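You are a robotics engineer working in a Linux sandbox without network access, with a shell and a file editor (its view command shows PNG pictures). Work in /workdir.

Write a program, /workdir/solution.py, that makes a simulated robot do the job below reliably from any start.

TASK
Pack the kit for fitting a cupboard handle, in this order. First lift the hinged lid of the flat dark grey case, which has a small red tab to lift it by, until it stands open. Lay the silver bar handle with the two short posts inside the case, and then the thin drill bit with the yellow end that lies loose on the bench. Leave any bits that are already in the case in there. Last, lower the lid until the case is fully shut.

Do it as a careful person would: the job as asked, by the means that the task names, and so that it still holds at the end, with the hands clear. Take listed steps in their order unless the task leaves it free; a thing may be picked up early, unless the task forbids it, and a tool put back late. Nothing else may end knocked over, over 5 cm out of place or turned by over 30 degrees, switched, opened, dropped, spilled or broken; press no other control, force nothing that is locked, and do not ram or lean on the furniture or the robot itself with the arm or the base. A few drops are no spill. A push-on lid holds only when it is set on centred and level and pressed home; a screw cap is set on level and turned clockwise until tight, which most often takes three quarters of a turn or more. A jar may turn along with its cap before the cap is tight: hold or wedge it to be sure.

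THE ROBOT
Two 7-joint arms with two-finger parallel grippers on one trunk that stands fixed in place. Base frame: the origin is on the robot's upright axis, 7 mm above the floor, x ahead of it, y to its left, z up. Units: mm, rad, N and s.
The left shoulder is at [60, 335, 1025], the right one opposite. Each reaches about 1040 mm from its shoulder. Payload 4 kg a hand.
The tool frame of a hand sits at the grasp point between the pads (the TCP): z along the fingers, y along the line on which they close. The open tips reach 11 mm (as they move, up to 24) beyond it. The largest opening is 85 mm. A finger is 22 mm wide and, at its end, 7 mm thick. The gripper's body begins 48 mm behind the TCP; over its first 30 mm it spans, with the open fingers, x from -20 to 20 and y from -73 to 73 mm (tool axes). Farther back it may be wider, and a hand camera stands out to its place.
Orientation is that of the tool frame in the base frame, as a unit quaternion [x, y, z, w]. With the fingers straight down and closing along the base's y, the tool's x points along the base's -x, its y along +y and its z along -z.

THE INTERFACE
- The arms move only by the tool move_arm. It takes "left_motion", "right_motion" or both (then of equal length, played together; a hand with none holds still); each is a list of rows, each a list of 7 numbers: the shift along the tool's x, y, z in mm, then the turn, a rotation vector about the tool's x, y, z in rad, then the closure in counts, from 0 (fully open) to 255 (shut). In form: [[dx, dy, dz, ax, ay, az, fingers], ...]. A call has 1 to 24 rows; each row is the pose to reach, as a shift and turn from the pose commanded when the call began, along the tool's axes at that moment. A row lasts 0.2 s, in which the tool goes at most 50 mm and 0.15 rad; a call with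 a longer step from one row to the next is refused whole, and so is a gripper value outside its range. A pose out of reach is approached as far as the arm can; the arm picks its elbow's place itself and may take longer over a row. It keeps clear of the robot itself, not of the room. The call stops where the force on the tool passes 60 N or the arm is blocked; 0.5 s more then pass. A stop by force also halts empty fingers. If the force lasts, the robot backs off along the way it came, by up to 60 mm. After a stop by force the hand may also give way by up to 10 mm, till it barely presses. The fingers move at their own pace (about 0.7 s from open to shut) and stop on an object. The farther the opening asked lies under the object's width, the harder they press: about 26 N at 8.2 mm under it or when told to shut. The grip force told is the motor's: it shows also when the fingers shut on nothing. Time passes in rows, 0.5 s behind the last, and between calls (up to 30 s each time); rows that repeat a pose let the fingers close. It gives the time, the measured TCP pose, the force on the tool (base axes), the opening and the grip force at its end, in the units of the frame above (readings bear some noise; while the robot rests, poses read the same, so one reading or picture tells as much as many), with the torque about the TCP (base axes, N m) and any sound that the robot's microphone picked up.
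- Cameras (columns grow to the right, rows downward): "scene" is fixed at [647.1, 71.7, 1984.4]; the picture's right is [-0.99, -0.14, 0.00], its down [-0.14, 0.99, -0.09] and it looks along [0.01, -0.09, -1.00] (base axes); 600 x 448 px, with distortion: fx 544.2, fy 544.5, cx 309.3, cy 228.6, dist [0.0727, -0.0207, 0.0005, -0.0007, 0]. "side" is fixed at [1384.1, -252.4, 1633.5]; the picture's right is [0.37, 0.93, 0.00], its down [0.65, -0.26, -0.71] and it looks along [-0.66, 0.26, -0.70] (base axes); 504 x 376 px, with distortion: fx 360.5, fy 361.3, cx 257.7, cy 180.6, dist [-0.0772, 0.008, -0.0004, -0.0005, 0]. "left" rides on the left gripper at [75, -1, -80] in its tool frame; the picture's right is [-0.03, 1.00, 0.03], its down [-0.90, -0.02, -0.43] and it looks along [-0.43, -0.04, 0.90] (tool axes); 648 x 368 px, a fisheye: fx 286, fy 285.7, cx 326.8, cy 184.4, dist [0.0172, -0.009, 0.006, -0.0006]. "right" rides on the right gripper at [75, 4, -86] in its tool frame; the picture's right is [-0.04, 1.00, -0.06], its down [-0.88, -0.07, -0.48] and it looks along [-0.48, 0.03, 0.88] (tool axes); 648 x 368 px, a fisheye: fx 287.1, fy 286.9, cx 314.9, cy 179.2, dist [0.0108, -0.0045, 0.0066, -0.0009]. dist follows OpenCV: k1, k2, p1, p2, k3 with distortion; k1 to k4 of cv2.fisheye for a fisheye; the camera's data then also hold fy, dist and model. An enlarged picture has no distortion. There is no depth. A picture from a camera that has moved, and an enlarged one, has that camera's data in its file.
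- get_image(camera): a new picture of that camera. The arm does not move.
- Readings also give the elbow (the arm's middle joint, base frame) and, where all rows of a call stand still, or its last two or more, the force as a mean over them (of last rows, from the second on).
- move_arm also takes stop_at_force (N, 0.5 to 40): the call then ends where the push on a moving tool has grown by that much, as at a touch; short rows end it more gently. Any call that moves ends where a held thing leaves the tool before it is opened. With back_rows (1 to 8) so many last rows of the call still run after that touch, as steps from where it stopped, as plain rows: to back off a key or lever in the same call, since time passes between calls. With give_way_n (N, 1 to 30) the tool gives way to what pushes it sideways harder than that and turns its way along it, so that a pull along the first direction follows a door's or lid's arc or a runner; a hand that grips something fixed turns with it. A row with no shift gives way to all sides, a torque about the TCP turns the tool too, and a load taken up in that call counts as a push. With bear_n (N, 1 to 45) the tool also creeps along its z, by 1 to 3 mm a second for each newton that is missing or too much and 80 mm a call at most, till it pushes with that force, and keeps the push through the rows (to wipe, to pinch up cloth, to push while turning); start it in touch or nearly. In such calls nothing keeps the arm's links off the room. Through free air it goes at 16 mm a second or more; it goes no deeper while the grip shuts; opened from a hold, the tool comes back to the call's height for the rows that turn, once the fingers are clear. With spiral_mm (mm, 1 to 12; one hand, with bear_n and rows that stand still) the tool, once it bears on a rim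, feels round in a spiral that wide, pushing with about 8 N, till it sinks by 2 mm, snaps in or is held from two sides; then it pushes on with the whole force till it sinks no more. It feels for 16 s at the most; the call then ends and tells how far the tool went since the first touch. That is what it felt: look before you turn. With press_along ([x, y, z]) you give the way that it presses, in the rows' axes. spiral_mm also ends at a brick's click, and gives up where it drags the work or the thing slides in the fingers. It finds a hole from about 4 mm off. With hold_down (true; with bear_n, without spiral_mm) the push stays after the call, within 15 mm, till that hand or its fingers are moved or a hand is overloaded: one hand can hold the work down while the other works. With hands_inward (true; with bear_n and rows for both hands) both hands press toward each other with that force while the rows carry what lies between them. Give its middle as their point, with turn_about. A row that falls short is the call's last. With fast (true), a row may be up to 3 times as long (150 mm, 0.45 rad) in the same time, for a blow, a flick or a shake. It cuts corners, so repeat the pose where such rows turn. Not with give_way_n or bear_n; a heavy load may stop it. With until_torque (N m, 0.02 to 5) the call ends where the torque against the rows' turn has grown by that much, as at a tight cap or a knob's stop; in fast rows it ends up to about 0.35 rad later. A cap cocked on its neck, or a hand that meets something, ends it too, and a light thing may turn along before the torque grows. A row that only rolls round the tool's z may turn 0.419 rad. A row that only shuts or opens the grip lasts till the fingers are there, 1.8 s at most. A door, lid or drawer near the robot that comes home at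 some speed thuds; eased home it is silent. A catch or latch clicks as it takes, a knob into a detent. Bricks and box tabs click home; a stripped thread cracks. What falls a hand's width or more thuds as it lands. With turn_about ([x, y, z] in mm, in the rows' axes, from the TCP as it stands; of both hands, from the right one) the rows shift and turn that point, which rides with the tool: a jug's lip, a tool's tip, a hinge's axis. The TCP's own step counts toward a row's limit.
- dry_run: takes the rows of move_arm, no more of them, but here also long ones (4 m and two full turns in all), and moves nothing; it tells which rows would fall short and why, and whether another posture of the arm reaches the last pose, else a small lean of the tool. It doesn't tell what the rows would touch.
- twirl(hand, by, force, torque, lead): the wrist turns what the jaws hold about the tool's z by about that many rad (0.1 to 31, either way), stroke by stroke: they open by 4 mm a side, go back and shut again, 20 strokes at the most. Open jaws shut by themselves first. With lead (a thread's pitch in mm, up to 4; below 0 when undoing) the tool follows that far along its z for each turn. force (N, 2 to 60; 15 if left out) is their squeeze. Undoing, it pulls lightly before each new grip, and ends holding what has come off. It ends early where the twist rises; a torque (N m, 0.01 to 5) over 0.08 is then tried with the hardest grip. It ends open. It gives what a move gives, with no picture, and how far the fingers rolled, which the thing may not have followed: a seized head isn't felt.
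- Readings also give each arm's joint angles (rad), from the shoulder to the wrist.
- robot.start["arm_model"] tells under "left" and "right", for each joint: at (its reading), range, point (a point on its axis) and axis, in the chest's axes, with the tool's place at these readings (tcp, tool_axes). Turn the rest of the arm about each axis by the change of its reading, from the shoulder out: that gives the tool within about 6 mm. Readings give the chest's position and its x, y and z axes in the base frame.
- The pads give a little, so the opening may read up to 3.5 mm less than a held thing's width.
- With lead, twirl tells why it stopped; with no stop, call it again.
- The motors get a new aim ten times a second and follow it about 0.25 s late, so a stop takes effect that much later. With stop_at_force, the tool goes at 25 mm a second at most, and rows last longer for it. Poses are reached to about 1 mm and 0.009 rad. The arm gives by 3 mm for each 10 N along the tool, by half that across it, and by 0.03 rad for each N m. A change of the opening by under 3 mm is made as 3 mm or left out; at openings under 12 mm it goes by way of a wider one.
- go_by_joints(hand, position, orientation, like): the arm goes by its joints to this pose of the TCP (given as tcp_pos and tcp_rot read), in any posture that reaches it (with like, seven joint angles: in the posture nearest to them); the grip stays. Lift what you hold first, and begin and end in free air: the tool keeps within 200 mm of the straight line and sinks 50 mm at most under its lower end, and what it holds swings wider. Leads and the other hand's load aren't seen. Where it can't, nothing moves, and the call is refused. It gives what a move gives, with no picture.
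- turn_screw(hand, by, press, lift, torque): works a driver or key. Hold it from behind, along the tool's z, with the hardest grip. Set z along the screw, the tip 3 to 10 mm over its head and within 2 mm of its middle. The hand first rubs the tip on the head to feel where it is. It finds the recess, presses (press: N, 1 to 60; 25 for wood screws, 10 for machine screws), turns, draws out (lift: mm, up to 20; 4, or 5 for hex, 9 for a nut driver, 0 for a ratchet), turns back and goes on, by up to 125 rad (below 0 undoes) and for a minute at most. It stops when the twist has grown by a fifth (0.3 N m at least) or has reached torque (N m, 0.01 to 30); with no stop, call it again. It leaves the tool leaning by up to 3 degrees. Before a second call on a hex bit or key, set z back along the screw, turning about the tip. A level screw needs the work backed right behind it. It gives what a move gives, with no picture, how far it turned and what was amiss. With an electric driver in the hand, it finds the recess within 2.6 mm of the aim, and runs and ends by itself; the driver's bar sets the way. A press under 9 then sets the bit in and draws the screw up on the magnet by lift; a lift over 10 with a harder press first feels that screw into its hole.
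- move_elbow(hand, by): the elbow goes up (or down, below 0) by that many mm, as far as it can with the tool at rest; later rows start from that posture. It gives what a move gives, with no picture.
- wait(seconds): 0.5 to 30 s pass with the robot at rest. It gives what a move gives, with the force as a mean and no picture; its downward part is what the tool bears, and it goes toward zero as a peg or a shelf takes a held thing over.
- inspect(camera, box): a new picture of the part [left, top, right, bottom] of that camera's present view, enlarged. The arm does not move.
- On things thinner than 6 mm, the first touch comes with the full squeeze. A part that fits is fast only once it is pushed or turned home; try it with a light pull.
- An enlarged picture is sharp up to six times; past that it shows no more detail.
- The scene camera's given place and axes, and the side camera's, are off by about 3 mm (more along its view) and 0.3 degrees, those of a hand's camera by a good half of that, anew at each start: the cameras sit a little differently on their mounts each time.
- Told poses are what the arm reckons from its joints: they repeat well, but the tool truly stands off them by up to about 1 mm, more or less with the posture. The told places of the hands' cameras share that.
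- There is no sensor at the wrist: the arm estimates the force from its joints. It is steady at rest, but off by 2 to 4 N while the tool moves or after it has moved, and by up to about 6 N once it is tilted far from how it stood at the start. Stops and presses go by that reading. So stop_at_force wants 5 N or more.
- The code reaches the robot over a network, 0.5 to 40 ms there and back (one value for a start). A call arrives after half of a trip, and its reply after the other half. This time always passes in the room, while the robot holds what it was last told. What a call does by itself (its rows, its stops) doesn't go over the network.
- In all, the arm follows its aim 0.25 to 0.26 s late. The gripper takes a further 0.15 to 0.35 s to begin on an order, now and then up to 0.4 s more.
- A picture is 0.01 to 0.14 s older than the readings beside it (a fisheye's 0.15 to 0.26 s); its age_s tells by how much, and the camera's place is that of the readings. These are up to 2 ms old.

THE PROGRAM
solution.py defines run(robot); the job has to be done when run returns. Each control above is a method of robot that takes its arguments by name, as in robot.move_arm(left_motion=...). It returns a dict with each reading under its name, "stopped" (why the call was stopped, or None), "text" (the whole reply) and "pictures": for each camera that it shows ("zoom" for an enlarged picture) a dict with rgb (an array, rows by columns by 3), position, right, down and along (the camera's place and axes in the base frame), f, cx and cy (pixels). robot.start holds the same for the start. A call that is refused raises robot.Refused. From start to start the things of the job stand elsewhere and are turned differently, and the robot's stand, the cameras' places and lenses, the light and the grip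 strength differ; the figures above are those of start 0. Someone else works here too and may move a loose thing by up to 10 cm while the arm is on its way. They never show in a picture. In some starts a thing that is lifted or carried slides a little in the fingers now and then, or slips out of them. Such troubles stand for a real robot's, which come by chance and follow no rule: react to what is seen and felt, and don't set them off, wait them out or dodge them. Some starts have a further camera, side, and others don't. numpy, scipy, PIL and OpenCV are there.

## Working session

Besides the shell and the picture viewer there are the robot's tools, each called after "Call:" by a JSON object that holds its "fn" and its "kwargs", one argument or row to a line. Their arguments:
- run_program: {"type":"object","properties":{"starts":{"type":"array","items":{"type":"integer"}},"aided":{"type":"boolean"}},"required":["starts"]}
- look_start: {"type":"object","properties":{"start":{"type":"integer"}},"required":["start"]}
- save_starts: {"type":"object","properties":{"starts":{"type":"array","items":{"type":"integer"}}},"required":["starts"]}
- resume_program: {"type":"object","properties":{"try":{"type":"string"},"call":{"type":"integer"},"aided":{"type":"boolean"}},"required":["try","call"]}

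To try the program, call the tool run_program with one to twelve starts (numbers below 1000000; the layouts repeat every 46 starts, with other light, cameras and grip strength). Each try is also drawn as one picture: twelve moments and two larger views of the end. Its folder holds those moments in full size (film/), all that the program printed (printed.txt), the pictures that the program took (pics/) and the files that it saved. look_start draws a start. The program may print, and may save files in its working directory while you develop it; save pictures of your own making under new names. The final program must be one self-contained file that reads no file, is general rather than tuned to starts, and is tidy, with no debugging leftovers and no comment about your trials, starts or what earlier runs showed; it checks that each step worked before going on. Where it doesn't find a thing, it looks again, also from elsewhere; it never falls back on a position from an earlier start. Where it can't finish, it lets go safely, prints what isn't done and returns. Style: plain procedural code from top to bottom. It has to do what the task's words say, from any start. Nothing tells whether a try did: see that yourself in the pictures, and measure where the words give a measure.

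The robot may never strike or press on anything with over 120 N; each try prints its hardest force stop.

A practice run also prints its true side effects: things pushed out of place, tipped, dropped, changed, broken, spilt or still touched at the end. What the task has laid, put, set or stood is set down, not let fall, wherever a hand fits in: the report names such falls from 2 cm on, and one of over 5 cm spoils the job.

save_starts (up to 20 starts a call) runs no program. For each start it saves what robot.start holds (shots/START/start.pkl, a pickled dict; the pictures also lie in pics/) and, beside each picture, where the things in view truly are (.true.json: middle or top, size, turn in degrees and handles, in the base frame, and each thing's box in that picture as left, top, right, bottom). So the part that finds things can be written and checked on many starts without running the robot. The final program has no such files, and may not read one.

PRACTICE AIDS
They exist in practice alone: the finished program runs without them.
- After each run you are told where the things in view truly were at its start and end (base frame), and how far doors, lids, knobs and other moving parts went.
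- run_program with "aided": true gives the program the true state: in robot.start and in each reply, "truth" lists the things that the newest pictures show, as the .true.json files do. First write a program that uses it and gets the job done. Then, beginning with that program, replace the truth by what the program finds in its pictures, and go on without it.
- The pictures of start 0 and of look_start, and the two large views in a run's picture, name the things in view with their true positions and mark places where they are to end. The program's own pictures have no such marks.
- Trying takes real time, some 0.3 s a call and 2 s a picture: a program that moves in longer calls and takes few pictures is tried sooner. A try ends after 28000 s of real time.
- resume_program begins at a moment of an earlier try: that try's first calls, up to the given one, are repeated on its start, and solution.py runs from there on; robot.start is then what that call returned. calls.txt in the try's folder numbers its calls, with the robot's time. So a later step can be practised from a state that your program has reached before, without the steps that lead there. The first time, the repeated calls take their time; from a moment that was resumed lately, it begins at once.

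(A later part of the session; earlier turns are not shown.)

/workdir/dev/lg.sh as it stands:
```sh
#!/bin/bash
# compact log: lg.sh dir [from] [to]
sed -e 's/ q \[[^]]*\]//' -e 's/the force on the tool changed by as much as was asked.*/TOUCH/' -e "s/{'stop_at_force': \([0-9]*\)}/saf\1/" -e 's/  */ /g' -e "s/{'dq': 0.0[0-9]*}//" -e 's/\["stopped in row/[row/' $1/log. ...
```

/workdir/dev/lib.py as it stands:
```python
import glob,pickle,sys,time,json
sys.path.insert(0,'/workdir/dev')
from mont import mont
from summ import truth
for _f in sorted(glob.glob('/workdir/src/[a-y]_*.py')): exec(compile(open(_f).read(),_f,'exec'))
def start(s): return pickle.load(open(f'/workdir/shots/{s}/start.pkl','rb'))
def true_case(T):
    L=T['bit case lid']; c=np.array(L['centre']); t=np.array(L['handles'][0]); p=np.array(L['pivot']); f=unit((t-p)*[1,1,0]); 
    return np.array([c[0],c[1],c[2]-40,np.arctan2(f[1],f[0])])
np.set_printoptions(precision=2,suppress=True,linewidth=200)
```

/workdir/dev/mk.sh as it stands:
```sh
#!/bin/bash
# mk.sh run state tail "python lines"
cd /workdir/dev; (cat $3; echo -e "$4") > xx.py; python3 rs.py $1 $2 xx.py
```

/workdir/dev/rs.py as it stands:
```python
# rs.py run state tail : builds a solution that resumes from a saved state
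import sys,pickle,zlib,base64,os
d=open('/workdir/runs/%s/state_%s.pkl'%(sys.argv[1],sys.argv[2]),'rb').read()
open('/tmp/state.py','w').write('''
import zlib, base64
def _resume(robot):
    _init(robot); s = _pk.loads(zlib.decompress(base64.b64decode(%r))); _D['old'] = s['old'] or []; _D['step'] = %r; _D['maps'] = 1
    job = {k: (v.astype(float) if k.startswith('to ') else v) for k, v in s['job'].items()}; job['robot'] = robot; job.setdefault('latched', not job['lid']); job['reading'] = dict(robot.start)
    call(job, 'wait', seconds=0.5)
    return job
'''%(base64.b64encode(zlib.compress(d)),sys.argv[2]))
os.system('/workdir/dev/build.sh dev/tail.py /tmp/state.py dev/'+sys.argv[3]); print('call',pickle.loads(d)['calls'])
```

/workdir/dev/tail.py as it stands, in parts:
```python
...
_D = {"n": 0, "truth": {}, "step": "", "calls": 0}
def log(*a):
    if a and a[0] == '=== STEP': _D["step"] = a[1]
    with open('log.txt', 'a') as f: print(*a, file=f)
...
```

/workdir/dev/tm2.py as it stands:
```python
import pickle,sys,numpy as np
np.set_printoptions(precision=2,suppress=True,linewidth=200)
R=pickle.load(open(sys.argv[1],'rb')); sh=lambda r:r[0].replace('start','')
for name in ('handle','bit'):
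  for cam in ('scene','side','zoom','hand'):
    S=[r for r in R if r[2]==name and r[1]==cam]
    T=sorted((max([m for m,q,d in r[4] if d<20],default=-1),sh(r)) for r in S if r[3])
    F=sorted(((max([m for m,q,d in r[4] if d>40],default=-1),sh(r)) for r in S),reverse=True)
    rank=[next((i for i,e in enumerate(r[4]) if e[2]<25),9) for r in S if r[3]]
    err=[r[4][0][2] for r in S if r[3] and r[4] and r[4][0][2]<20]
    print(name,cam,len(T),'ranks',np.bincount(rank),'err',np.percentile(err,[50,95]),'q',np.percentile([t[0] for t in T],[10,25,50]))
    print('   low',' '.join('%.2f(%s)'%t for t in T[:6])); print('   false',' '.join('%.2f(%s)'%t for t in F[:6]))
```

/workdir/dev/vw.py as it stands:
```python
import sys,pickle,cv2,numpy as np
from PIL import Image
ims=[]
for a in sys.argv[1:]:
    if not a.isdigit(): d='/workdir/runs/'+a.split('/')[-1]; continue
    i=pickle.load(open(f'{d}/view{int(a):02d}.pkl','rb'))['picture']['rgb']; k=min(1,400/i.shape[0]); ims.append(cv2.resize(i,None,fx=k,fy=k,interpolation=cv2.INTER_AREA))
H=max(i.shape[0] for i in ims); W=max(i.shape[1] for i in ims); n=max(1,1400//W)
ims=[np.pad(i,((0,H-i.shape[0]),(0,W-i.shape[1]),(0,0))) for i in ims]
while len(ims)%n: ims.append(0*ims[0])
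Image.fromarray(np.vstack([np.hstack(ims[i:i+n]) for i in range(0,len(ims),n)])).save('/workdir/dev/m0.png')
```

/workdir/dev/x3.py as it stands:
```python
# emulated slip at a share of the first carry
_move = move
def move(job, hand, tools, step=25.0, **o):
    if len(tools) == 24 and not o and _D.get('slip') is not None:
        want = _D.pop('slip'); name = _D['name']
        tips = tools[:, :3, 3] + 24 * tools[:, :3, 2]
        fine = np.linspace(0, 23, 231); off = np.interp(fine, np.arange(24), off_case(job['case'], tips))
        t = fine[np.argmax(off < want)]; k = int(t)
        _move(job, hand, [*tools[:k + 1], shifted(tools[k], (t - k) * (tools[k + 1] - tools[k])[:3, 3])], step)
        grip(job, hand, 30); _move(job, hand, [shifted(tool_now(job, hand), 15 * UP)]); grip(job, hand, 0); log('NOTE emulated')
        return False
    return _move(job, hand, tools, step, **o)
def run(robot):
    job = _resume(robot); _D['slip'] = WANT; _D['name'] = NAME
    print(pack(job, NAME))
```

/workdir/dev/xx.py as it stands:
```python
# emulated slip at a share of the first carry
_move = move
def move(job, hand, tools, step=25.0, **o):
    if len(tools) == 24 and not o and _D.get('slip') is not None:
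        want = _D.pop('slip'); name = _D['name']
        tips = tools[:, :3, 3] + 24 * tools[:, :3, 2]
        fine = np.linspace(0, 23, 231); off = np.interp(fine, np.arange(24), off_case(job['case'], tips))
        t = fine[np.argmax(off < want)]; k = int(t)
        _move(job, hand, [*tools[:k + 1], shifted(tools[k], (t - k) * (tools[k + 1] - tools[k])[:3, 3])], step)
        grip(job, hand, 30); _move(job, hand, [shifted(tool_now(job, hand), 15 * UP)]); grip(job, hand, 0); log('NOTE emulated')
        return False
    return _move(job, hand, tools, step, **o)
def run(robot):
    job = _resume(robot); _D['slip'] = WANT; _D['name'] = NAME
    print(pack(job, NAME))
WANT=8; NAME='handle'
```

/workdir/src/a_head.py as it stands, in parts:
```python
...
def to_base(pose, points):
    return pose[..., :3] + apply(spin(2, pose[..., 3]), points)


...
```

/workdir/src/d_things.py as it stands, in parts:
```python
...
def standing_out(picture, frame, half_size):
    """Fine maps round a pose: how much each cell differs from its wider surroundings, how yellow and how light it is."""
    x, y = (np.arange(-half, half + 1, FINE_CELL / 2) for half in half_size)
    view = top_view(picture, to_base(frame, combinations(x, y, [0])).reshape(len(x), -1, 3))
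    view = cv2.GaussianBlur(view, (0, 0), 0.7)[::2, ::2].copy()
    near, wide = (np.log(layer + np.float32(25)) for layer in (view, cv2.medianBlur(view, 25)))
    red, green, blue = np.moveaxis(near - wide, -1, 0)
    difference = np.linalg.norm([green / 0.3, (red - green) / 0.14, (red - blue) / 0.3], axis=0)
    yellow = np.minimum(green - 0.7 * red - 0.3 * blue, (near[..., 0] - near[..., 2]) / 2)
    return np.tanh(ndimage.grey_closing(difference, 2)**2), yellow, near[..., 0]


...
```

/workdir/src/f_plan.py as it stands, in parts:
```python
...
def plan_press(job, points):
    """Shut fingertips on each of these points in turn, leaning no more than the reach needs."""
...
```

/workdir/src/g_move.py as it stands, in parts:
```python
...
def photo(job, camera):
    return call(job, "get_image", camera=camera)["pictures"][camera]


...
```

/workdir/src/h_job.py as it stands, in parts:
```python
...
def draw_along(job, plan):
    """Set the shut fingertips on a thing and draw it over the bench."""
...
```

```bash
cd /workdir; cat > dev/ll.sh <<'E'
#!/bin/bash
# compact log of the latest run without moves
d=${1:-$(ls -dt /workdir/runs/* | head -1)}; echo $d
grep -vE '^  [0-9]+ (move|go_b)|^match|^look_into' $d/log.txt | sed -e 's/array//g' -e 's/  */ /g' -e "s/[()']//g" | cut -c1-${W:-150} | head -${N:-40}
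E
chmod +x dev/ll.sh; dev/ll.sh; dev/mk.sh 034_start29 handle x3.py "WANT=8; NAME='handle'"
```

```text
/workdir/runs/035_start39
=== STEP handle
plan_transfer [handle] {cost: 4.38, hand: left, grasp: [0.17, 0.14, -0.98], way: [529.6, 194.6, 901.7, 357.2]} 0.5s
 PIC 1 left T case [541. 242. 850. -92.] lid 99.5 H [759. 83.4 850. -87. ] B [ 522.1 -161. 850. 4. ]
see handle [0.93, [757.4, 85.9, 849.7, 272.4], [0., 0.], 0.43, [757.9, 73.2, 849.7, 275.7], [0., 0.]]
NOTE emulated
laid 63.33607851245188 [ 0. 0.2 -0.4]
carry_into_case [handle] -> False case [540.1 245.2 849.7 -92.8] real 56
 PIC 2 left T case [541. 242. 850. -92.] lid 99.5 H [590.4 90. 850. -25. ] B [ 522.1 -161. 850. 4. ]
see handle [0.34, [595.5, 101.5, 849.7, 154.5], [0., 0.], 0.29, [538. , 122.1, 849.7, 164.8], [0., 0.]]
 PIC 3 left T case [541. 242. 850. -92.] lid 99.5 H [590.4 90. 850. -25. ] B [ 522.1 -161. 850. 4. ]
shows 0.0
 PIC 4 scene T case [541. 242. 850. -92.] lid 99.5 H [590.4 90. 850. -25. ] B [ 522.1 -161. 850. 4. ]
 PIC 5 scene T case [541. 242. 850. -92.] lid 99.5 H [590.4 90. 850. -25. ] B [ 522.1 -161. 850. 4. ]
see handle [0.5, [594.2, 95.5, 849.7, 155. ], [0., 0.]]
 PIC 6 scene T case [541. 242. 850. -92.] lid 99.5 H [590.4 90. 850. -25. ] B [ 522.1 -161. 850. 4. ]
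see handle [0.25, [408.3, 229.4, 849.7, 267.4], [0., 0.], 0.24, [418.2, 229.5, 849.7, 267.4], [ 0., 36.]]
 PIC 7 scene T case [541. 242. 850. -92.] lid 99.5 H [590.4 90. 850. -25. ] B [ 522.1 -161. 850. 4. ]
see handle [0.28, [ 570.9, -167.5, 849.7, 7.4], [0., 0.], 0.1, [ 556.1, -185.4, 849.7, 211.3], [0., 0.]]
 PIC 8 scene T case [541. 242. 850. -92.] lid 99.5 H [590.4 90. 850. -25. ] B [ 522.1 -161. 850. 4. ]
see handle [0.3, [500.5, 219.1, 849.7, 71.8], [-45., 36.], 0.29, [524.2, 193.2, 849.7, 110.3], [-25., 36.]]
 PIC 9 scene T case [541. 242. 850. -92.] lid 99.5 H [590.4 90. 850. -25. ] B [ 522.1 -161. 850. 4. ]
see handle [0.3, [501.3, 219.1, 849.7, 71.9], [-45., 36.], 0.29, [524.5, 193.2, 849.7, 110.5], [-25., 36.]]
 PIC 10 side T case [541. 242. 850. -92.] lid 99.5 H [590.4 90. 850. -25. ] B [ 522.1 -161. 850. 4. ]
 PIC 11 side T case [541. 242. 850. -92.] lid 99.5 H [590.4 90. 850. -25. ] B [ 522.1 -161. 850. 4. ]
see handle [0.66, [762.4, 578.4, 849.7, 64. ], [0., 0.], 0.21, [735.6, 589.4, 849.7, 245.4], [0., 0.]]
 PIC 12 side T case [541. 242. 850. -92.] lid 99.5 H [590.4 90. 850. -25. ] B [ 522.1 -161. 850. 4. ]
see handle [0.07, [1014. , 78.9, 849.7, 56.7], [0., 0.], -0.07, [1037.2, 132.4, 849.7, 155.9], [0., 0.]]
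 PIC 13 side T case [541. 242. 850. -92.] lid 99.5 H [590.4 90. 850. -25. ] B [ 522.1 -161. 850. 4. ]
see handle [0.42, [398.1, 328.6, 849.7, 113.9], [-35., 36.], 0.4, [409.6, 291.3, 849.7, 103.7], [-10., 36.]]
 PIC 14 side T case [541. 242. 850. -92.] lid 99.5 H [590.4 90. 850. -25. ] B [ 522.1 -161. 850. 4. ]
see handle [0.43, [398. , 330.8, 849.7, 114.6], [-35., 36.]]
 PIC 15 side T case [541. 242. 850. -92.] lid 99.5 H [590.4 90. 850. -25. ] B [ 522.1 -161. 850. 4. ]
see handle [0.43, [398. , 331.3, 849.7, 114.8], [-35., 36.]]
plan_transfer [handle] {cost: 5.89, hand: left, grasp: [0.17, -0.14, -0.98], way: [531.1, 191.3, 901.7, -1.7]} 0.6s
 PIC 16 left T case [541. 242. 850. -92.] lid 99.5 H [590.4 90. 850. -25. ] B [ 522.1 -161. 850. 4. ]
see handle [0.4, [765.1, 568.4, 849.7, 59.6], [0., 0.], 0.19, [853.1, 520.5, 849.7, 44.2], [0., 0.]]
 PIC 17 scene T case [541. 242. 850. -92.] lid 99.5 H [590.4 90. 850. -25. ] B [ 522.1 -161. 850. 4. ]
 PIC 18 scene T case [541. 242. 850. -92.] lid 99.5 H [590.4 90. 850. -25. ] B [ 522.1 -161. 850. 4. ]
see handle [0.5, [594.3, 95.4, 849.7, 154.9], [0., 0.]]
 PIC 19 scene T case [541. 242. 850. -92.] lid 99.5 H [590.4 90. 850. -25. ] B [ 522.1 -161. 850. 4. ]
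1623 solution.py
call 61
```

Call:
{"fn": "resume_program", "kwargs": {
  "try": "034_start29",
  "call": 61,
  "aided": true
}}

```text
start 29: the program ran to its end; ended at 231 s after 42 calls; force stops 0; side effects: bit case was pushed out of place; picture: runs/036_start29/film.png
truly, at the start (base frame, mm): bit case lid middle [664.0, 275.0, 893.0], turned to -0.0 degrees (shut 0.0, open 100.0); bar handle middle [797.0, 23.0, 859.0], turned -16.0 degrees; bit case top [666.0, 275.0, 857.0], turned -69.0 degrees; drill bit middle [593.0, -16.0, 861.0], turned 135.0 degrees; bit case middle [666.0, 275.0, 871.0], turned -69.0 degrees
truly, at the end (base frame, mm): bit case lid middle [566.0, 319.0, 979.0], turned to 99.1 degrees (shut 0.0, open 100.0); bar handle middle [544.0, 194.0, 867.0], turned 172.0 degrees; bit case top [553.0, 230.0, 857.0], turned -8.0 degrees; drill bit middle [593.0, -16.0, 861.0], turned 135.0 degrees; drill bit middle [571.0, 279.0, 865.0], turned -8.0 degrees; drill bit middle [546.0, 248.0, 864.0], turned -8.0 degrees; bit case middle [553.0, 230.0, 871.0], turned -8.0 degrees; drill bit middle [562.0, 211.0, 864.0], turned -8.0 degrees; try square middle [856.0, 569.0, 858.0], turned 49.0 degrees
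truly, parts that move: bit case lid turns from 0 (shut) to 100 (open) degrees: -0 at the start, -0 to 100 on the way, 99.1 at the end
True
```

```bash
cd /workdir; dev/ll.sh
```

```text
/workdir/runs/036_start29
=== STEP handle
plan_transfer [handle] {cost: 3.98, hand: left, grasp: [0.34, 0.0, -0.94], way: [539.6, 182.2, 905.1, 352.1]} 0.6s
 PIC 1 left T case [553. 230. 853. -98.] lid 99.1 H [793.6 11. 853. -16. ] B [623.4 -46.4 853. 135. ]
see handle [0.95, [793.8, 12.7, 853.1, 344.3], [0., 0.], 0.28, [746.2, 101.9, 853.1, 85.6], [0., 0.]]
NOTE emulated
laid 63.58515552455583 [ 0.3 -0.5 -1. ]
carry_into_case [handle] -> False case [554.2 228.6 853.1 -97.9] real 64
 PIC 2 left T case [553. 230. 853. -98.] lid 99.1 H [608.9 79.5 853. -5. ] B [623.4 -46.4 853. 135. ]
see handle [0.8, [611.8, 107.7, 853.1, 175.3], [0., 0.], 0.24, [674.3, 218. , 853.1, 263.3], [-45., 36.]]
plan_transfer [handle] {cost: 4.36, hand: left, grasp: [-0.34, -0.13, -0.93], way: [539.6, 182.2, 905.1, 352.1]} 0.5s
 PIC 3 left T case [553. 230. 853. -98.] lid 99.1 H [608.9 79.5 853. -5. ] B [623.4 -46.4 853. 135. ]
see handle [0.78, [614.5, 106. , 853.1, 174.4], [0., 0.], 0.51, [627.6, 106.1, 853.1, 170.4], [0., 0.]]
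laid 47.95621268686398 [ 0.4 0. -0.6]
carry_into_case [handle] -> False case [554.2 228.6 853.1 -97.9] real 122
 PIC 4 left T case [553. 230. 853. -98.] lid 99.1 H [603.6 66.7 853. -11. ] B [623.4 -46.4 853. 135. ]
see handle [0.92, [608.2, 92.4, 853.1, 169.1], [0., 0.], 0.31, [593.1, -16.4, 853.1, 135.7], [0., 0.]]
plan_transfer [handle] {cost: 4.87, hand: left, grasp: [-0.34, 0.0, -0.94], way: [539.6, 182.2, 905.1, 352.1]} 0.6s
 PIC 5 left T case [553. 230. 853. -98.] lid 99.1 H [603.6 66.7 853. -11. ] B [623.4 -46.4 853. 135. ]
see handle [0.83, [611.5, 92.5, 853.1, 168.9], [0., 0.], 0.52, [624.8, 91.5, 853.1, 164.1], [0., 0.]]
laid 8.185155524555853 [-0.4 -0.6 1.1]
carry_into_case [handle] -> True case [554.2 228.6 853.1 -97.9] real 203
 PIC 6 left T case [553. 230. 853. -98.] lid 99.1 H [545.7 206.4 857. 172. ] B [623.4 -46.4 853. 135. ]
shows 2740.0
```

```bash
cd /workdir/dev; python3 vw.py 035_start39 2 5 11 3; W=200 ./lg.sh ../runs/036_start29 | grep -B8 "laid 47" | cut -c1-200
```

```text
 17 go_b l n0 t175 [583.1 98. 946.6] F [-0.6 0.5 -1. ] w 85.2 0.1  
 PIC 3 left T case [553. 230. 853. -98.] lid 99.1 H [608.9 79.5 853. -5. ] B [623.4 -46.4 853. 135. ]
see handle [(0.78, array([614.5, 106. , 853.1, 174.4]), array([0., 0.])), (0.51, array([627.6, 106.1, 853.1, 170.4]), array([0., 0.]))]
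 19 move l n1 t179 [583.1 97.7 946.6] F [-0.5 0.3 -0.8] w 36.4 0.0 
 20 move l n3 t180 [612. 103.3 921.3] F [-0.5 0.1 -0.5] w 36.4 0.0 
 21 move l n14 t183 [610.7 103.1 881.5] F [ 0.2 -0.3 -0.4] w 36.4 0.0 saf7 
 22 move l n1 t185 [610.7 102.9 882.5] F [ 0.7 -0.3 2.1] w 12.4 39.5 
 23 move l n5 t186 [610.6 103.2 933.1] F [ 0.4 0. -0.6] w 0.0 28.1 ['stopped in row 5 (left hand): the held thing left the tool; the commanded pose is now the measured one']
laid 47.95621268686398 [ 0.4 0. -0.6]
```

View /workdir/dev/m0.png

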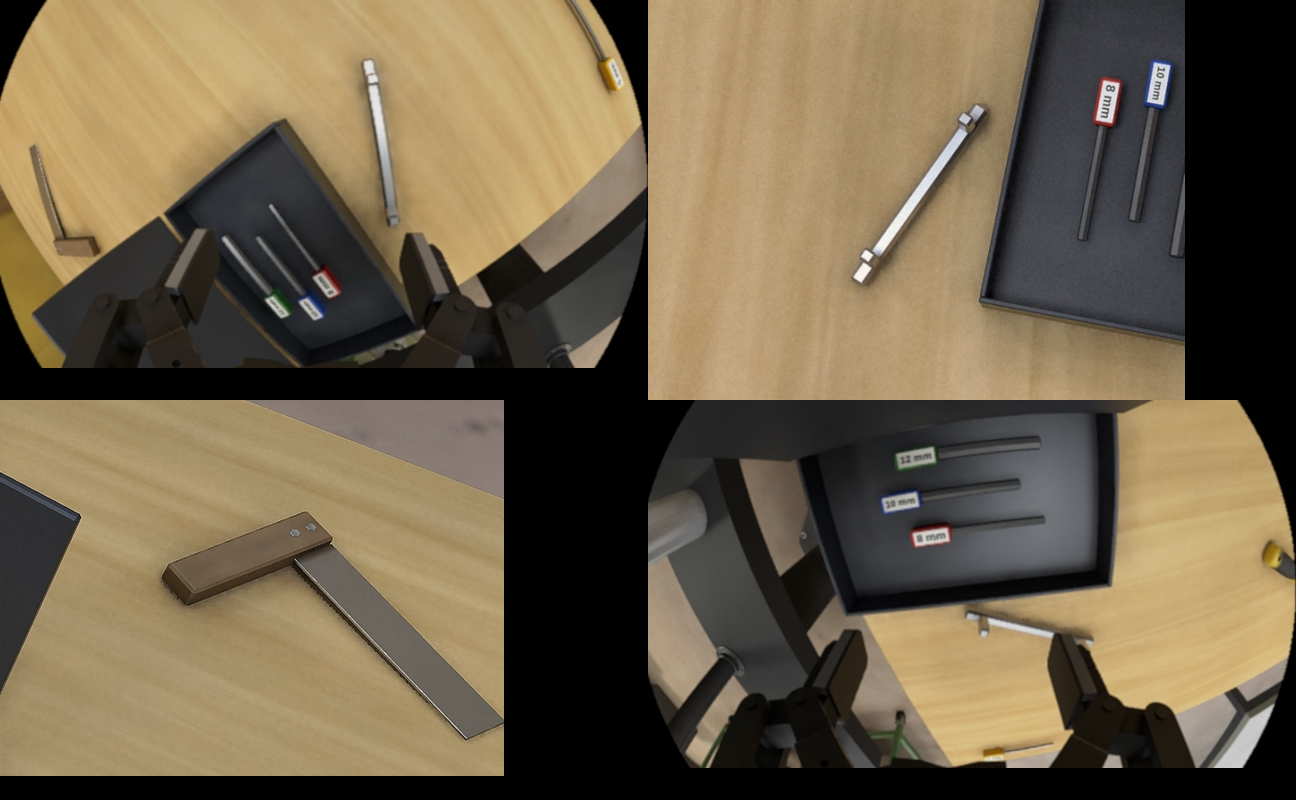

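```bash
cd /workdir/dev; sed -i 's/cv2.medianBlur(view, 25)/cv2.medianBlur(view, 41)/' ../src/d_things.py; (OMP_NUM_THREADS=1 python3 tm.py new41.pkl 018 022 023 024 025 034 > /tmp/tm.out 2>&1 &) ; sleep 5; grep -n "PIC 2 " -B3 ../runs/035_start39/log.txt | cut -c1-100; sed -n 72,80p ../runs/035_start39/calls.txt | cut -c1-100
cat > x4.py <<'E'
def run(robot):
    job = _resume(robot); job['opening']['left'] = 85; job['out'] = {'left'}
    photo(job, 'left'); log(_D['truth']['bar handle'])
    bar = np.array([595, 100, job['case'][2], np.radians(-25)])
    plan = plan_press(job, to_base(bar, np.linspace([0, 3, 12], [0, -57, 12], 12)))
    draw_along(job, plan); photo(job, plan['hand']); log(_D['truth']['bar handle'])
E
./mk.sh 034_start39 handle x4.py ""
```

```text
18-  14 move l n6 t157 [ 600.9  145.  1012.7] F [2.  0.5 0. ] w 20.1 0.0 q [-0.5  0.5  0.3  1.3 -0.1
19-  15 move l n1 t159 [ 600.8  144.9 1013. ] F [2.2 0.3 0.2] w 84.7 0.1 q [-0.5  0.5  0.3  1.3 -0.1
20-carry_into_case ['handle'] -> False case [540.1 245.2 849.7 -92.8] real 56
21:  PIC 2 left T case [541. 242. 850. -92.] lid 99.5 H [590.4  90.  850.  -25. ] B [ 522.1 -161.   
72 153.2 s move_arm
73 154.4 s move_arm
74 155.5 s move_arm
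75 157.2 s move_arm
76 158.7 s move_arm
77 158.7 s get_image
78 167.4 s go_by_joints
79 167.4 s get_image
80 168.7 s go_by_joints
1614 solution.py
call 61
```

Call:
{"fn": "resume_program", "kwargs": {
  "try": "035_start39",
  "call": 76,
  "aided": true
}}

```text
start 39: the program ran to its end; ended at 173 s after 10 calls; force stops 0; side effects: bit case was pushed out of place; picture: runs/037_start39/film.png
truly, at the start (base frame, mm): bit case lid middle [540.0, 408.0, 890.0], turned to -0.0 degrees (shut 0.0, open 100.0); bar handle middle [770.0, 84.0, 856.0], turned -87.0 degrees; bit case top [540.0, 410.0, 854.0], turned -16.0 degrees; drill bit middle [565.0, -158.0, 858.0], turned 4.0 degrees; bit case middle [540.0, 410.0, 868.0], turned -16.0 degrees
truly, at the end (base frame, mm): bit case lid middle [544.0, 332.0, 976.0], turned to 99.5 degrees (shut 0.0, open 100.0); bar handle middle [570.0, 45.0, 868.0], turned -44.0 degrees; bit case top [541.0, 242.0, 854.0], turned -2.0 degrees; drill bit middle [565.0, -158.0, 858.0], turned 4.0 degrees; drill bit middle [551.0, 224.0, 861.0], turned -2.0 degrees; bit case middle [541.0, 242.0, 868.0], turned -2.0 degrees; drill bit middle [532.0, 259.0, 861.0], turned -2.0 degrees; drill bit middle [553.0, 293.0, 861.0], turned -2.0 degrees
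truly, parts that move: bit case lid turns from 0 (shut) to 100 (open) degrees: -0 at the start, -0 to 99.5 on the way, 99.5 at the end
```

```bash
cd /workdir; W=170 dev/lg.sh $(ls -dt runs/* | head -1); sleep 500; cat /tmp/tm.out
```

```text
 PIC 1 left T case [541. 242. 850. -92.] lid 99.5 H [590.4 90. 850. -25. ] B [ 522.1 -161. 850. 4. ]
{'name': 'bar handle', 'centre': [595.0, 100.0, 868.0], 'size': [158.0, 35.0, 13.0], 'yaw': -25.0, 'tilt': 90, 'foot_top_z': [850.0, 885.0]}
 3 go_b l n0 t162 [596.2 103. 955.3] F [2. 0.3 1. ] w 84.7 0.0  
 4 move l n1 t164 [596.2 103. 955.4] F [2. 0.4 1. ] w 0.0 17.1 
 5 move l n4 t165 [596.5 102.7 898.1] F [-0.1 1.2 -0.5] w 0.0 16.9 
 6 move l n8 t167 [595.4 102.6 885.2] F [1.5 0.3 2.1] w 0.0 17.1 saf7 [row 8 (left hand): TOUCH
 7 move l n12 t170 [574. 49.1 885.2] F [ 1.6 3.4 12.2] w 0.0 11.6 {'bear_n': 12} 
 8 move l n7 t172 [571.9 48.6 956.4] F [ 0.3 -1.3 -0.8] w 0.0 17.5 
 9 move l n1 t174 [571.9 48.7 956.5] F [ 0.6 -1.3 -0.7] w 84.7 0.1 
draw_along [] -> True case [540.1 245.2 849.7 -92.8] real 32
 PIC 2 left T case [541. 242. 850. -92.] lid 99.5 H [562.4 37.1 850. -44. ] B [ 522.1 -161. 850. 4. ]
{'name': 'bar handle', 'centre': [570.0, 45.0, 868.0], 'size': [158.0, 35.0, 13.0], 'yaw': -44.0, 'tilt': 90, 'foot_top_z': [850.0, 885.0]}
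```

```bash
cd /workdir/dev; while pgrep -f tm.py >/dev/null; do sleep 5; done; cat /tmp/tm.out; python3 tm2.py new41.pkl
```

```text
45 619
handle scene 45 ranks [45] err [ 5.77 12.18] q [0.67 0.73 0.82]
   low 0.52(022_38 02) 0.62(024_16 02) 0.64(025_13 02) 0.66(023_7 02) 0.66(025_23 02) 0.68(022_0 02)
   false 0.62(025_22 02) 0.60(024_16 02) 0.58(025_15 02) 0.58(025_26 02) 0.54(022_6 02) 0.53(022_40 02)
handle side 45 ranks [41  4] err [4.64 7.33] q [0.58 0.66 0.73]
   low 0.39(024_16 03) 0.41(025_23 03) 0.48(034_37 03) 0.55(034_28 03) 0.57(023_1 03) 0.60(025_13 03)
   false 0.66(034_39 03) 0.65(025_25 03) 0.65(025_22 03) 0.64(022_43 03) 0.63(025_18 03) 0.62(022_85 03)
handle zoom 55 ranks [54  0  0  0  1] err [ 6.41 13.23] q [0.68 0.77 0.85]
   low -0.47(025_23 05) 0.62(022_0 05) 0.63(022_38 05) 0.65(024_16 05) 0.67(022_9 05) 0.68(023_7 05)
   false 0.48(034_31 07) 0.48(022_30 05) 0.41(025_15 07) 0.40(025_24 23) 0.39(025_25 07) 0.38(022_43 05)
handle hand 91 ranks [85  1  0  0  0  0  0  0  0  5] err [3.17 7.53] q [0.38 0.58 0.7 ]
   low -1.00(025_14 14) -1.00(025_14 17) -1.00(034_28 15) -1.00(034_28 19) -1.00(034_28 23) 0.12(022_27 13)
   false 0.52(023_7 13) 0.49(024_5 24) 0.49(023_12 17) 0.49(023_2 13) 0.49(034_39 13) 0.49(034_42 13)
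bit scene 45 ranks [45] err [ 5.98 13.89] q [0.5  0.53 0.61]
   low 0.37(022_38 02) 0.38(025_14 02) 0.45(034_28 02) 0.48(025_13 02) 0.50(023_7 02) 0.50(034_42 02)
   false 0.50(022_43 02) 0.50(025_22 02) 0.46(022_6 02) 0.42(025_26 02) 0.42(025_15 02) 0.41(034_31 02)
bit side 45 ranks [43  1  0  0  0  0  0  0  0  1] err [ 7.54 12.18] q [0.46 0.5  0.58]
   low -1.00(025_15 03) 0.43(025_21 03) 0.44(034_32 03) 0.44(034_41 03) 0.45(025_23 03) 0.46(022_17 03)
   false 0.59(022_17 03) 0.53(023_4 03) 0.52(022_40 03) 0.48(025_18 03) 0.47(034_42 03) 0.47(025_26 03)
bit zoom 43 ranks [43] err [ 6.02 11.57] q [0.79 0.82 0.86]
   low 0.72(025_25 07) 0.76(022_17 07) 0.76(023_4 07) 0.77(025_18 07) 0.78(022_85 07) 0.79(023_1 07)
   false 0.34(022_43 05) 0.33(034_28 05) 0.32(023_10 05) 0.31(025_22 07) 0.31(025_15 05) 0.31(034_28 07)
bit hand 41 ranks [41] err [3.18 5.2 ] q [0.58 0.65 0.76]
   low 0.53(025_23 17) 0.55(022_30 17) 0.57(034_41 14) 0.57(022_43 18) 0.58(022_0 17) 0.61(025_14 20)
   false 0.44(022_6 16) 0.43(022_27 23) 0.43(034_29 14) 0.43(034_32 20) 0.42(022_40 15) 0.42(025_22 14)
```

```bash
cd /workdir; wc -l src/*.py; cat src/a_head.py src/b_see.py src/c_map.py
```

```text
   63 src/a_head.py
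  115 src/b_see.py
   58 src/c_map.py
  135 src/d_things.py
  103 src/e_arm.py
  363 src/f_plan.py
  142 src/g_move.py
  543 src/h_job.py
 1522 total
import cv2
import numpy as np
from scipy import ndimage
from scipy.spatial.transform import Rotation

UP = np.array([0.0, 0.0, 1.0])
HANDS = ("left", "right")
OTHER = {"left": "right", "right": "left"}

# A pose on the bench is (x, y, bench height, yaw). The case's own x runs from its middle to its tab.
CASE_FRONT, CASE_END, CASE_RIM, CASE_TOP = 80.0, 130.0, 36.0, 44.0
CASE_INSIDE, CASE_FLOOR = np.array([72.0, 122.0]), 4.0
TAB_LENGTH, TAB_WIDTH = 20.0, 50.0
TAB_BOX = np.array([[CASE_FRONT, -TAB_WIDTH / 2, CASE_RIM], [CASE_FRONT + TAB_LENGTH, TAB_WIDTH / 2, CASE_TOP]])
HINGE = np.array([-CASE_FRONT - 1, 0.0, CASE_TOP])
LID_STEEP, LID_OPEN = np.radians([80, 100])


# ---------------------------------------------------------------- geometry

def unit(v):
    return v / np.linalg.norm(v, axis=-1, keepdims=True)


def wrap(angle):
    return (angle + np.pi) % (2 * np.pi) - np.pi


def spin(axis, angle):
    """Rotation matrices about the coordinate axis 0, 1 or 2, one for each angle."""
    i, j = (axis + 1) % 3, (axis + 2) % 3
    m = np.zeros(np.shape(angle) + (3, 3))
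    m[..., axis, axis] = 1
    m[..., i, i] = m[..., j, j] = np.cos(angle)
    m[..., j, i] = np.sin(angle)
    m[..., i, j] = -np.sin(angle)
    return m


def apply(matrix, vector):
    return np.einsum("...ij,...j->...i", matrix, np.asarray(vector, float))


def to_base(pose, points):
    return pose[..., :3] + apply(spin(2, pose[..., 3]), points)


def to_own(pose, points):
    return apply(spin(2, -pose[..., 3]), points - pose[..., :3])


def lid_point(point, angle):
    """Where a point of the shut lid is, in the case's frame, once the lid has turned by this angle."""
    return HINGE + apply(spin(1, -np.asarray(angle)), point - HINGE)


def pose_distance(a, b):
    return np.linalg.norm(np.r_[(a - b)[:2], 150 * wrap(a[3] - b[3])])


def combinations(*choices):
    return np.stack(np.meshgrid(*choices, indexing="ij"), -1).reshape(-1, len(choices)).astype(float)


# ---------------------------------------------------------------- seeing

def project(picture, points):
    d = points - np.asarray(picture["position"])
    x, y, z = d @ picture["right"], d @ picture["down"], d @ picture["along"]
    k = list(picture.get("dist", [])) + [0.0] * 5
    if picture.get("model") == "fisheye":
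        r = np.hypot(x, y) + 1e-9
        t = np.minimum(np.arctan2(r, z), 1.5)
        gain = t * (1 + k[0] * t**2 + k[1] * t**4 + k[2] * t**6 + k[3] * t**8) / r
        a, b = x * gain, y * gain
    else:
        z = np.maximum(z, 0.75 * np.hypot(x, y) + 1e-6)
        x, y = x / z, y / z
        rr = x * x + y * y
        gain = 1 + k[0] * rr + k[1] * rr**2 + k[4] * rr**3
        a = x * gain + 2 * k[2] * x * y + k[3] * (rr + 2 * x * x)
        b = y * gain + 2 * k[3] * x * y + k[2] * (rr + 2 * y * y)
    return np.stack([picture["cx"] + picture["f"] * a, picture["cy"] + picture.get("fy", picture["f"]) * b], -1)


def sample(picture, layer, points):
    """The values of a one-channel image at the places where these points show; NaN outside."""
    uv = project(picture, points)
    return ndimage.map_coordinates(layer, [uv[..., 1], uv[..., 0]], order=1, cval=np.nan)


def redness(rgb):
    return (rgb[..., 0] - 2 * rgb[..., 1] + rgb[..., 2]) / (rgb.mean(-1) + 30)


def box_outline(low, high, counts):
    """Points round a box that spans these x and y, with their outward directions; counts for -x, +x, -y, +y."""
    points, outward = [], []
    for side, count in enumerate(counts):
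        axis, end = divmod(side, 2)
        for t in (np.arange(count) + 1) / (count + 1):
            share = np.where(np.arange(2) == axis, end, t)
            points.append(np.r_[low + share * np.subtract(high, low), 0])
            outward.append(np.eye(3)[axis] * (2 * end - 1))
    return np.array(points), np.array(outward)


def outline_contrast(picture, layer, poses, low, high, counts, angle, width):
    """For each pose, how much higher a layer is inside the outline of a box than outside; the box turns with the lid."""
    points, outward = box_outline(low[:2], high[:2], counts)
    eye = lid_point(to_own(poses, picture["position"]), -angle)[:, None]
    at_root = (points[:, 0] == CASE_FRONT) & (abs(points[:, 1]) < TAB_WIDTH * 0.8)
    wall_shows = (((eye - points) * outward).sum(-1) > 0) & ~at_root
    edge = points + np.where(wall_shows == (eye[..., 2] > high[2]), low[2], high[2])[..., None] * UP
    inner, outer = (sample(picture, layer, to_base(poses[:, None], lid_point(edge + by * outward, angle)))
                    for by in (-width, width))
    return np.tanh(np.nan_to_num(inner - outer))[:, ~at_root | (low[2] > 0)].mean(1)


def case_contrast(picture, poses, lid, width):
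    """For each pose, how well dark lies inside the case's outline and red inside the tab's (each up to 1)."""
    per_mm = picture["f"] / np.linalg.norm(poses[0, :3] - picture["position"])
    width = max(width, 1.2 / per_mm)
    rgb = cv2.GaussianBlur(picture["rgb"].astype(np.float32), (0, 0), 0.5 * width * per_mm)
    dark, red = (rgb[..., 2] - 2 * rgb[..., 0]) / 130, redness(rgb) / 0.45
    body = ([-CASE_FRONT, -CASE_END, 0], [CASE_FRONT, CASE_END, CASE_RIM if lid else CASE_TOP])
    tab = outline_contrast(picture, red, poses, *TAB_BOX, (7, 7, 7, 7), lid, width)
    if lid:
        edge_on = np.sort(lid_point(TAB_BOX, np.pi / 2), 0)
        tab = np.maximum(tab, outline_contrast(picture, red, poses, *edge_on, (7, 7, 2, 2), lid - np.pi / 2, width))
    return np.array([outline_contrast(picture, dark, poses, *body, (0 if lid else 12, 20, 8, 8), 0.0, width), tab])


def fit_case(pictures, pose, lid, widths, free_height=False):
    """Slide the outline to its best match, from coarse to fine; an open lid's tab doesn't count."""
    random = np.random.default_rng(0)
    ray = pose[:3] - pictures[0]["position"]
    for width in widths:
        for spread in (width, 0.5 * width, 0.25 * width):
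            shifts = random.normal(size=(120, 4)) * spread * [1, 1, 0, 0.008]
            shifts[:, :3] += random.normal(size=(120, 1)) * spread * 2 * free_height * ray / ray[2]
            poses = pose + np.vstack([np.zeros(4), shifts, -shifts])
            score = sum([1, lid == 0] @ case_contrast(p, poses, lid, width) for p in pictures)
            pose = poses[np.argsort(-score)[:6]].mean(0)
    return pose


def case_match(picture, pose, lid=0.0):
    """How well the case's body and its tab show at this pose."""
    return case_contrast(picture, pose[None], lid, 5)[:, 0]


def measure_lid(picture, pose):
    """The angle of the raised lid at which its tab shows best."""
    return max(np.radians(np.arange(70, 103)), key=lambda angle: case_contrast(picture, pose[None], angle, 4)[1, 0])


def search_case(picture, heights, yaws, lid):
    """Try every red patch as the tab of a lid at about this angle; gives (match, pose, lid angle) for those that fit."""
    red = redness(cv2.GaussianBlur(picture["rgb"].astype(np.float32), (0, 0), 1))
    tab = lid_point(TAB_BOX.mean(0), lid)
    spots = combinations(np.arange(1300, 100, -4), np.arange(-1200, 1200, 4), [np.median(heights) + tab[2]])
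    level = np.nan_to_num(sample(picture, red, spots)).reshape(300, 600)
    level = ndimage.gaussian_filter(level, 2.5) - ndimage.gaussian_filter(level, 9)
    peaks = np.flatnonzero((level == ndimage.maximum_filter(level, 15)) & (level > 0.05))
    camera = np.asarray(picture["position"])
    found = []
    for peak in peaks[np.argsort(-level.flat[peaks])][:6]:
        poses = combinations([0], [0], heights, yaws)
        ray = spots[peak] - camera
        tabs = camera + ray * (poses[:, 2:3] + tab[2] - camera[2]) / ray[2]
        poses[:, :2] = (tabs - to_base(poses, tab))[:, :2]
        score = case_contrast(picture, poses, lid, 9)
        if score[0].max() > 0.2:
            pose = fit_case([picture], poses[score.sum(0).argmax()], lid, (8, 4), len(heights) > 1)
            angle = lid and measure_lid(picture, pose)
            found.append((case_match(picture, pose, angle).min(), pose, angle))
    return [entry for entry in found if entry[0] > 0.3]

CELL, MAP_CORNER, MAP_SHAPE = 5.0, np.array([0.0, -1300.0]), (280, 520)


def map_points(height):
    cells = np.stack(np.indices(MAP_SHAPE), -1) * CELL + MAP_CORNER
    return np.dstack([cells, np.full(MAP_SHAPE, height)])


def read_map(layer, points):
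    cell = np.clip(np.rint((points[..., :2] - MAP_CORNER) / CELL).astype(int), 0, np.subtract(MAP_SHAPE, 1))
    return layer[cell[..., 0], cell[..., 1]]


def box_distance(points, low, high):
    gap = np.maximum(np.subtract(low, points), np.subtract(points, high))
    return np.linalg.norm(np.maximum(gap, 0), axis=-1) + np.minimum(gap.max(-1), 0)


def off_case(case, points):
    return box_distance(to_own(case, points)[..., :2], [-CASE_FRONT, -CASE_END], [CASE_FRONT, CASE_END])


def top_view(picture, points):
    uv = project(picture, points).astype(np.float32)
    return cv2.remap(picture["rgb"], uv, None, cv2.INTER_LINEAR)


def bare_bench(pictures, case):
    """Two maps on which the cameras agree: the bench top, and its part that bears nothing but the case."""
    points = map_points(case[2])
    away = off_case(case, points)
    strange, edge, count = np.zeros((3,) + MAP_SHAPE)
    for picture in pictures:
        rgb = cv2.GaussianBlur(top_view(picture, points).astype(np.float32), (0, 0), 0.8) + 10
        tone = np.log(np.dstack([rgb.sum(-1), rgb[..., 0] / rgb[..., 1], rgb[..., 0] / rgb[..., 2]]))
        tone /= [0.2, 0.07, 0.17]
        ring = tone[(away > 30) & (away < 220) & (rgb.sum(-1) > 250)]
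        if len(ring) < 300:
            continue
        wood = np.median(ring[ring[:, 0] >= np.percentile(ring[:, 0], 25)], 0)
        grain = np.cov(ring[np.linalg.norm(ring - wood, axis=1) < 1.3].T)
        lit = ndimage.binary_erosion(tone[..., 0] > wood[0] - 5.5, iterations=4)
        tone = (tone - wood) @ np.linalg.cholesky(np.linalg.inv(np.eye(3) + 12 * grain))
        ray = picture["position"] - points
        shows = lit & (np.minimum(away, off_case(case, points + ray * CASE_TOP / ray[..., 2:])) > 24)
        strange += shows * np.minimum(np.linalg.norm(tone, axis=-1), 2.2)
        edge += shows * np.minimum(np.linalg.norm(np.dstack(np.gradient(tone, axis=(0, 1))), axis=-1), 0.5)
        count += shows
    parts, _ = ndimage.label(ndimage.binary_opening((strange < count) & (edge < 0.24 * count), np.ones((4, 4))))
    bare = parts == np.bincount(parts[(parts > 0) & (away < 200)]).argmax()
    top = np.zeros(MAP_SHAPE, np.uint8)
    cv2.fillConvexPoly(top, cv2.convexHull(np.argwhere(bare)[:, ::-1].astype(np.int32)), 1)
    at_tab = np.linalg.norm(points - to_base(case, [CASE_FRONT, 0, 0]), axis=-1) < 60
    at_case = at_tab | (away < np.where(count > 0, 28, 80))
    covered = ndimage.binary_opening((strange >= 1.3 * count) & ~at_case, np.ones((3, 3)))
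    return top > 0, (top > 0) & ~covered
```

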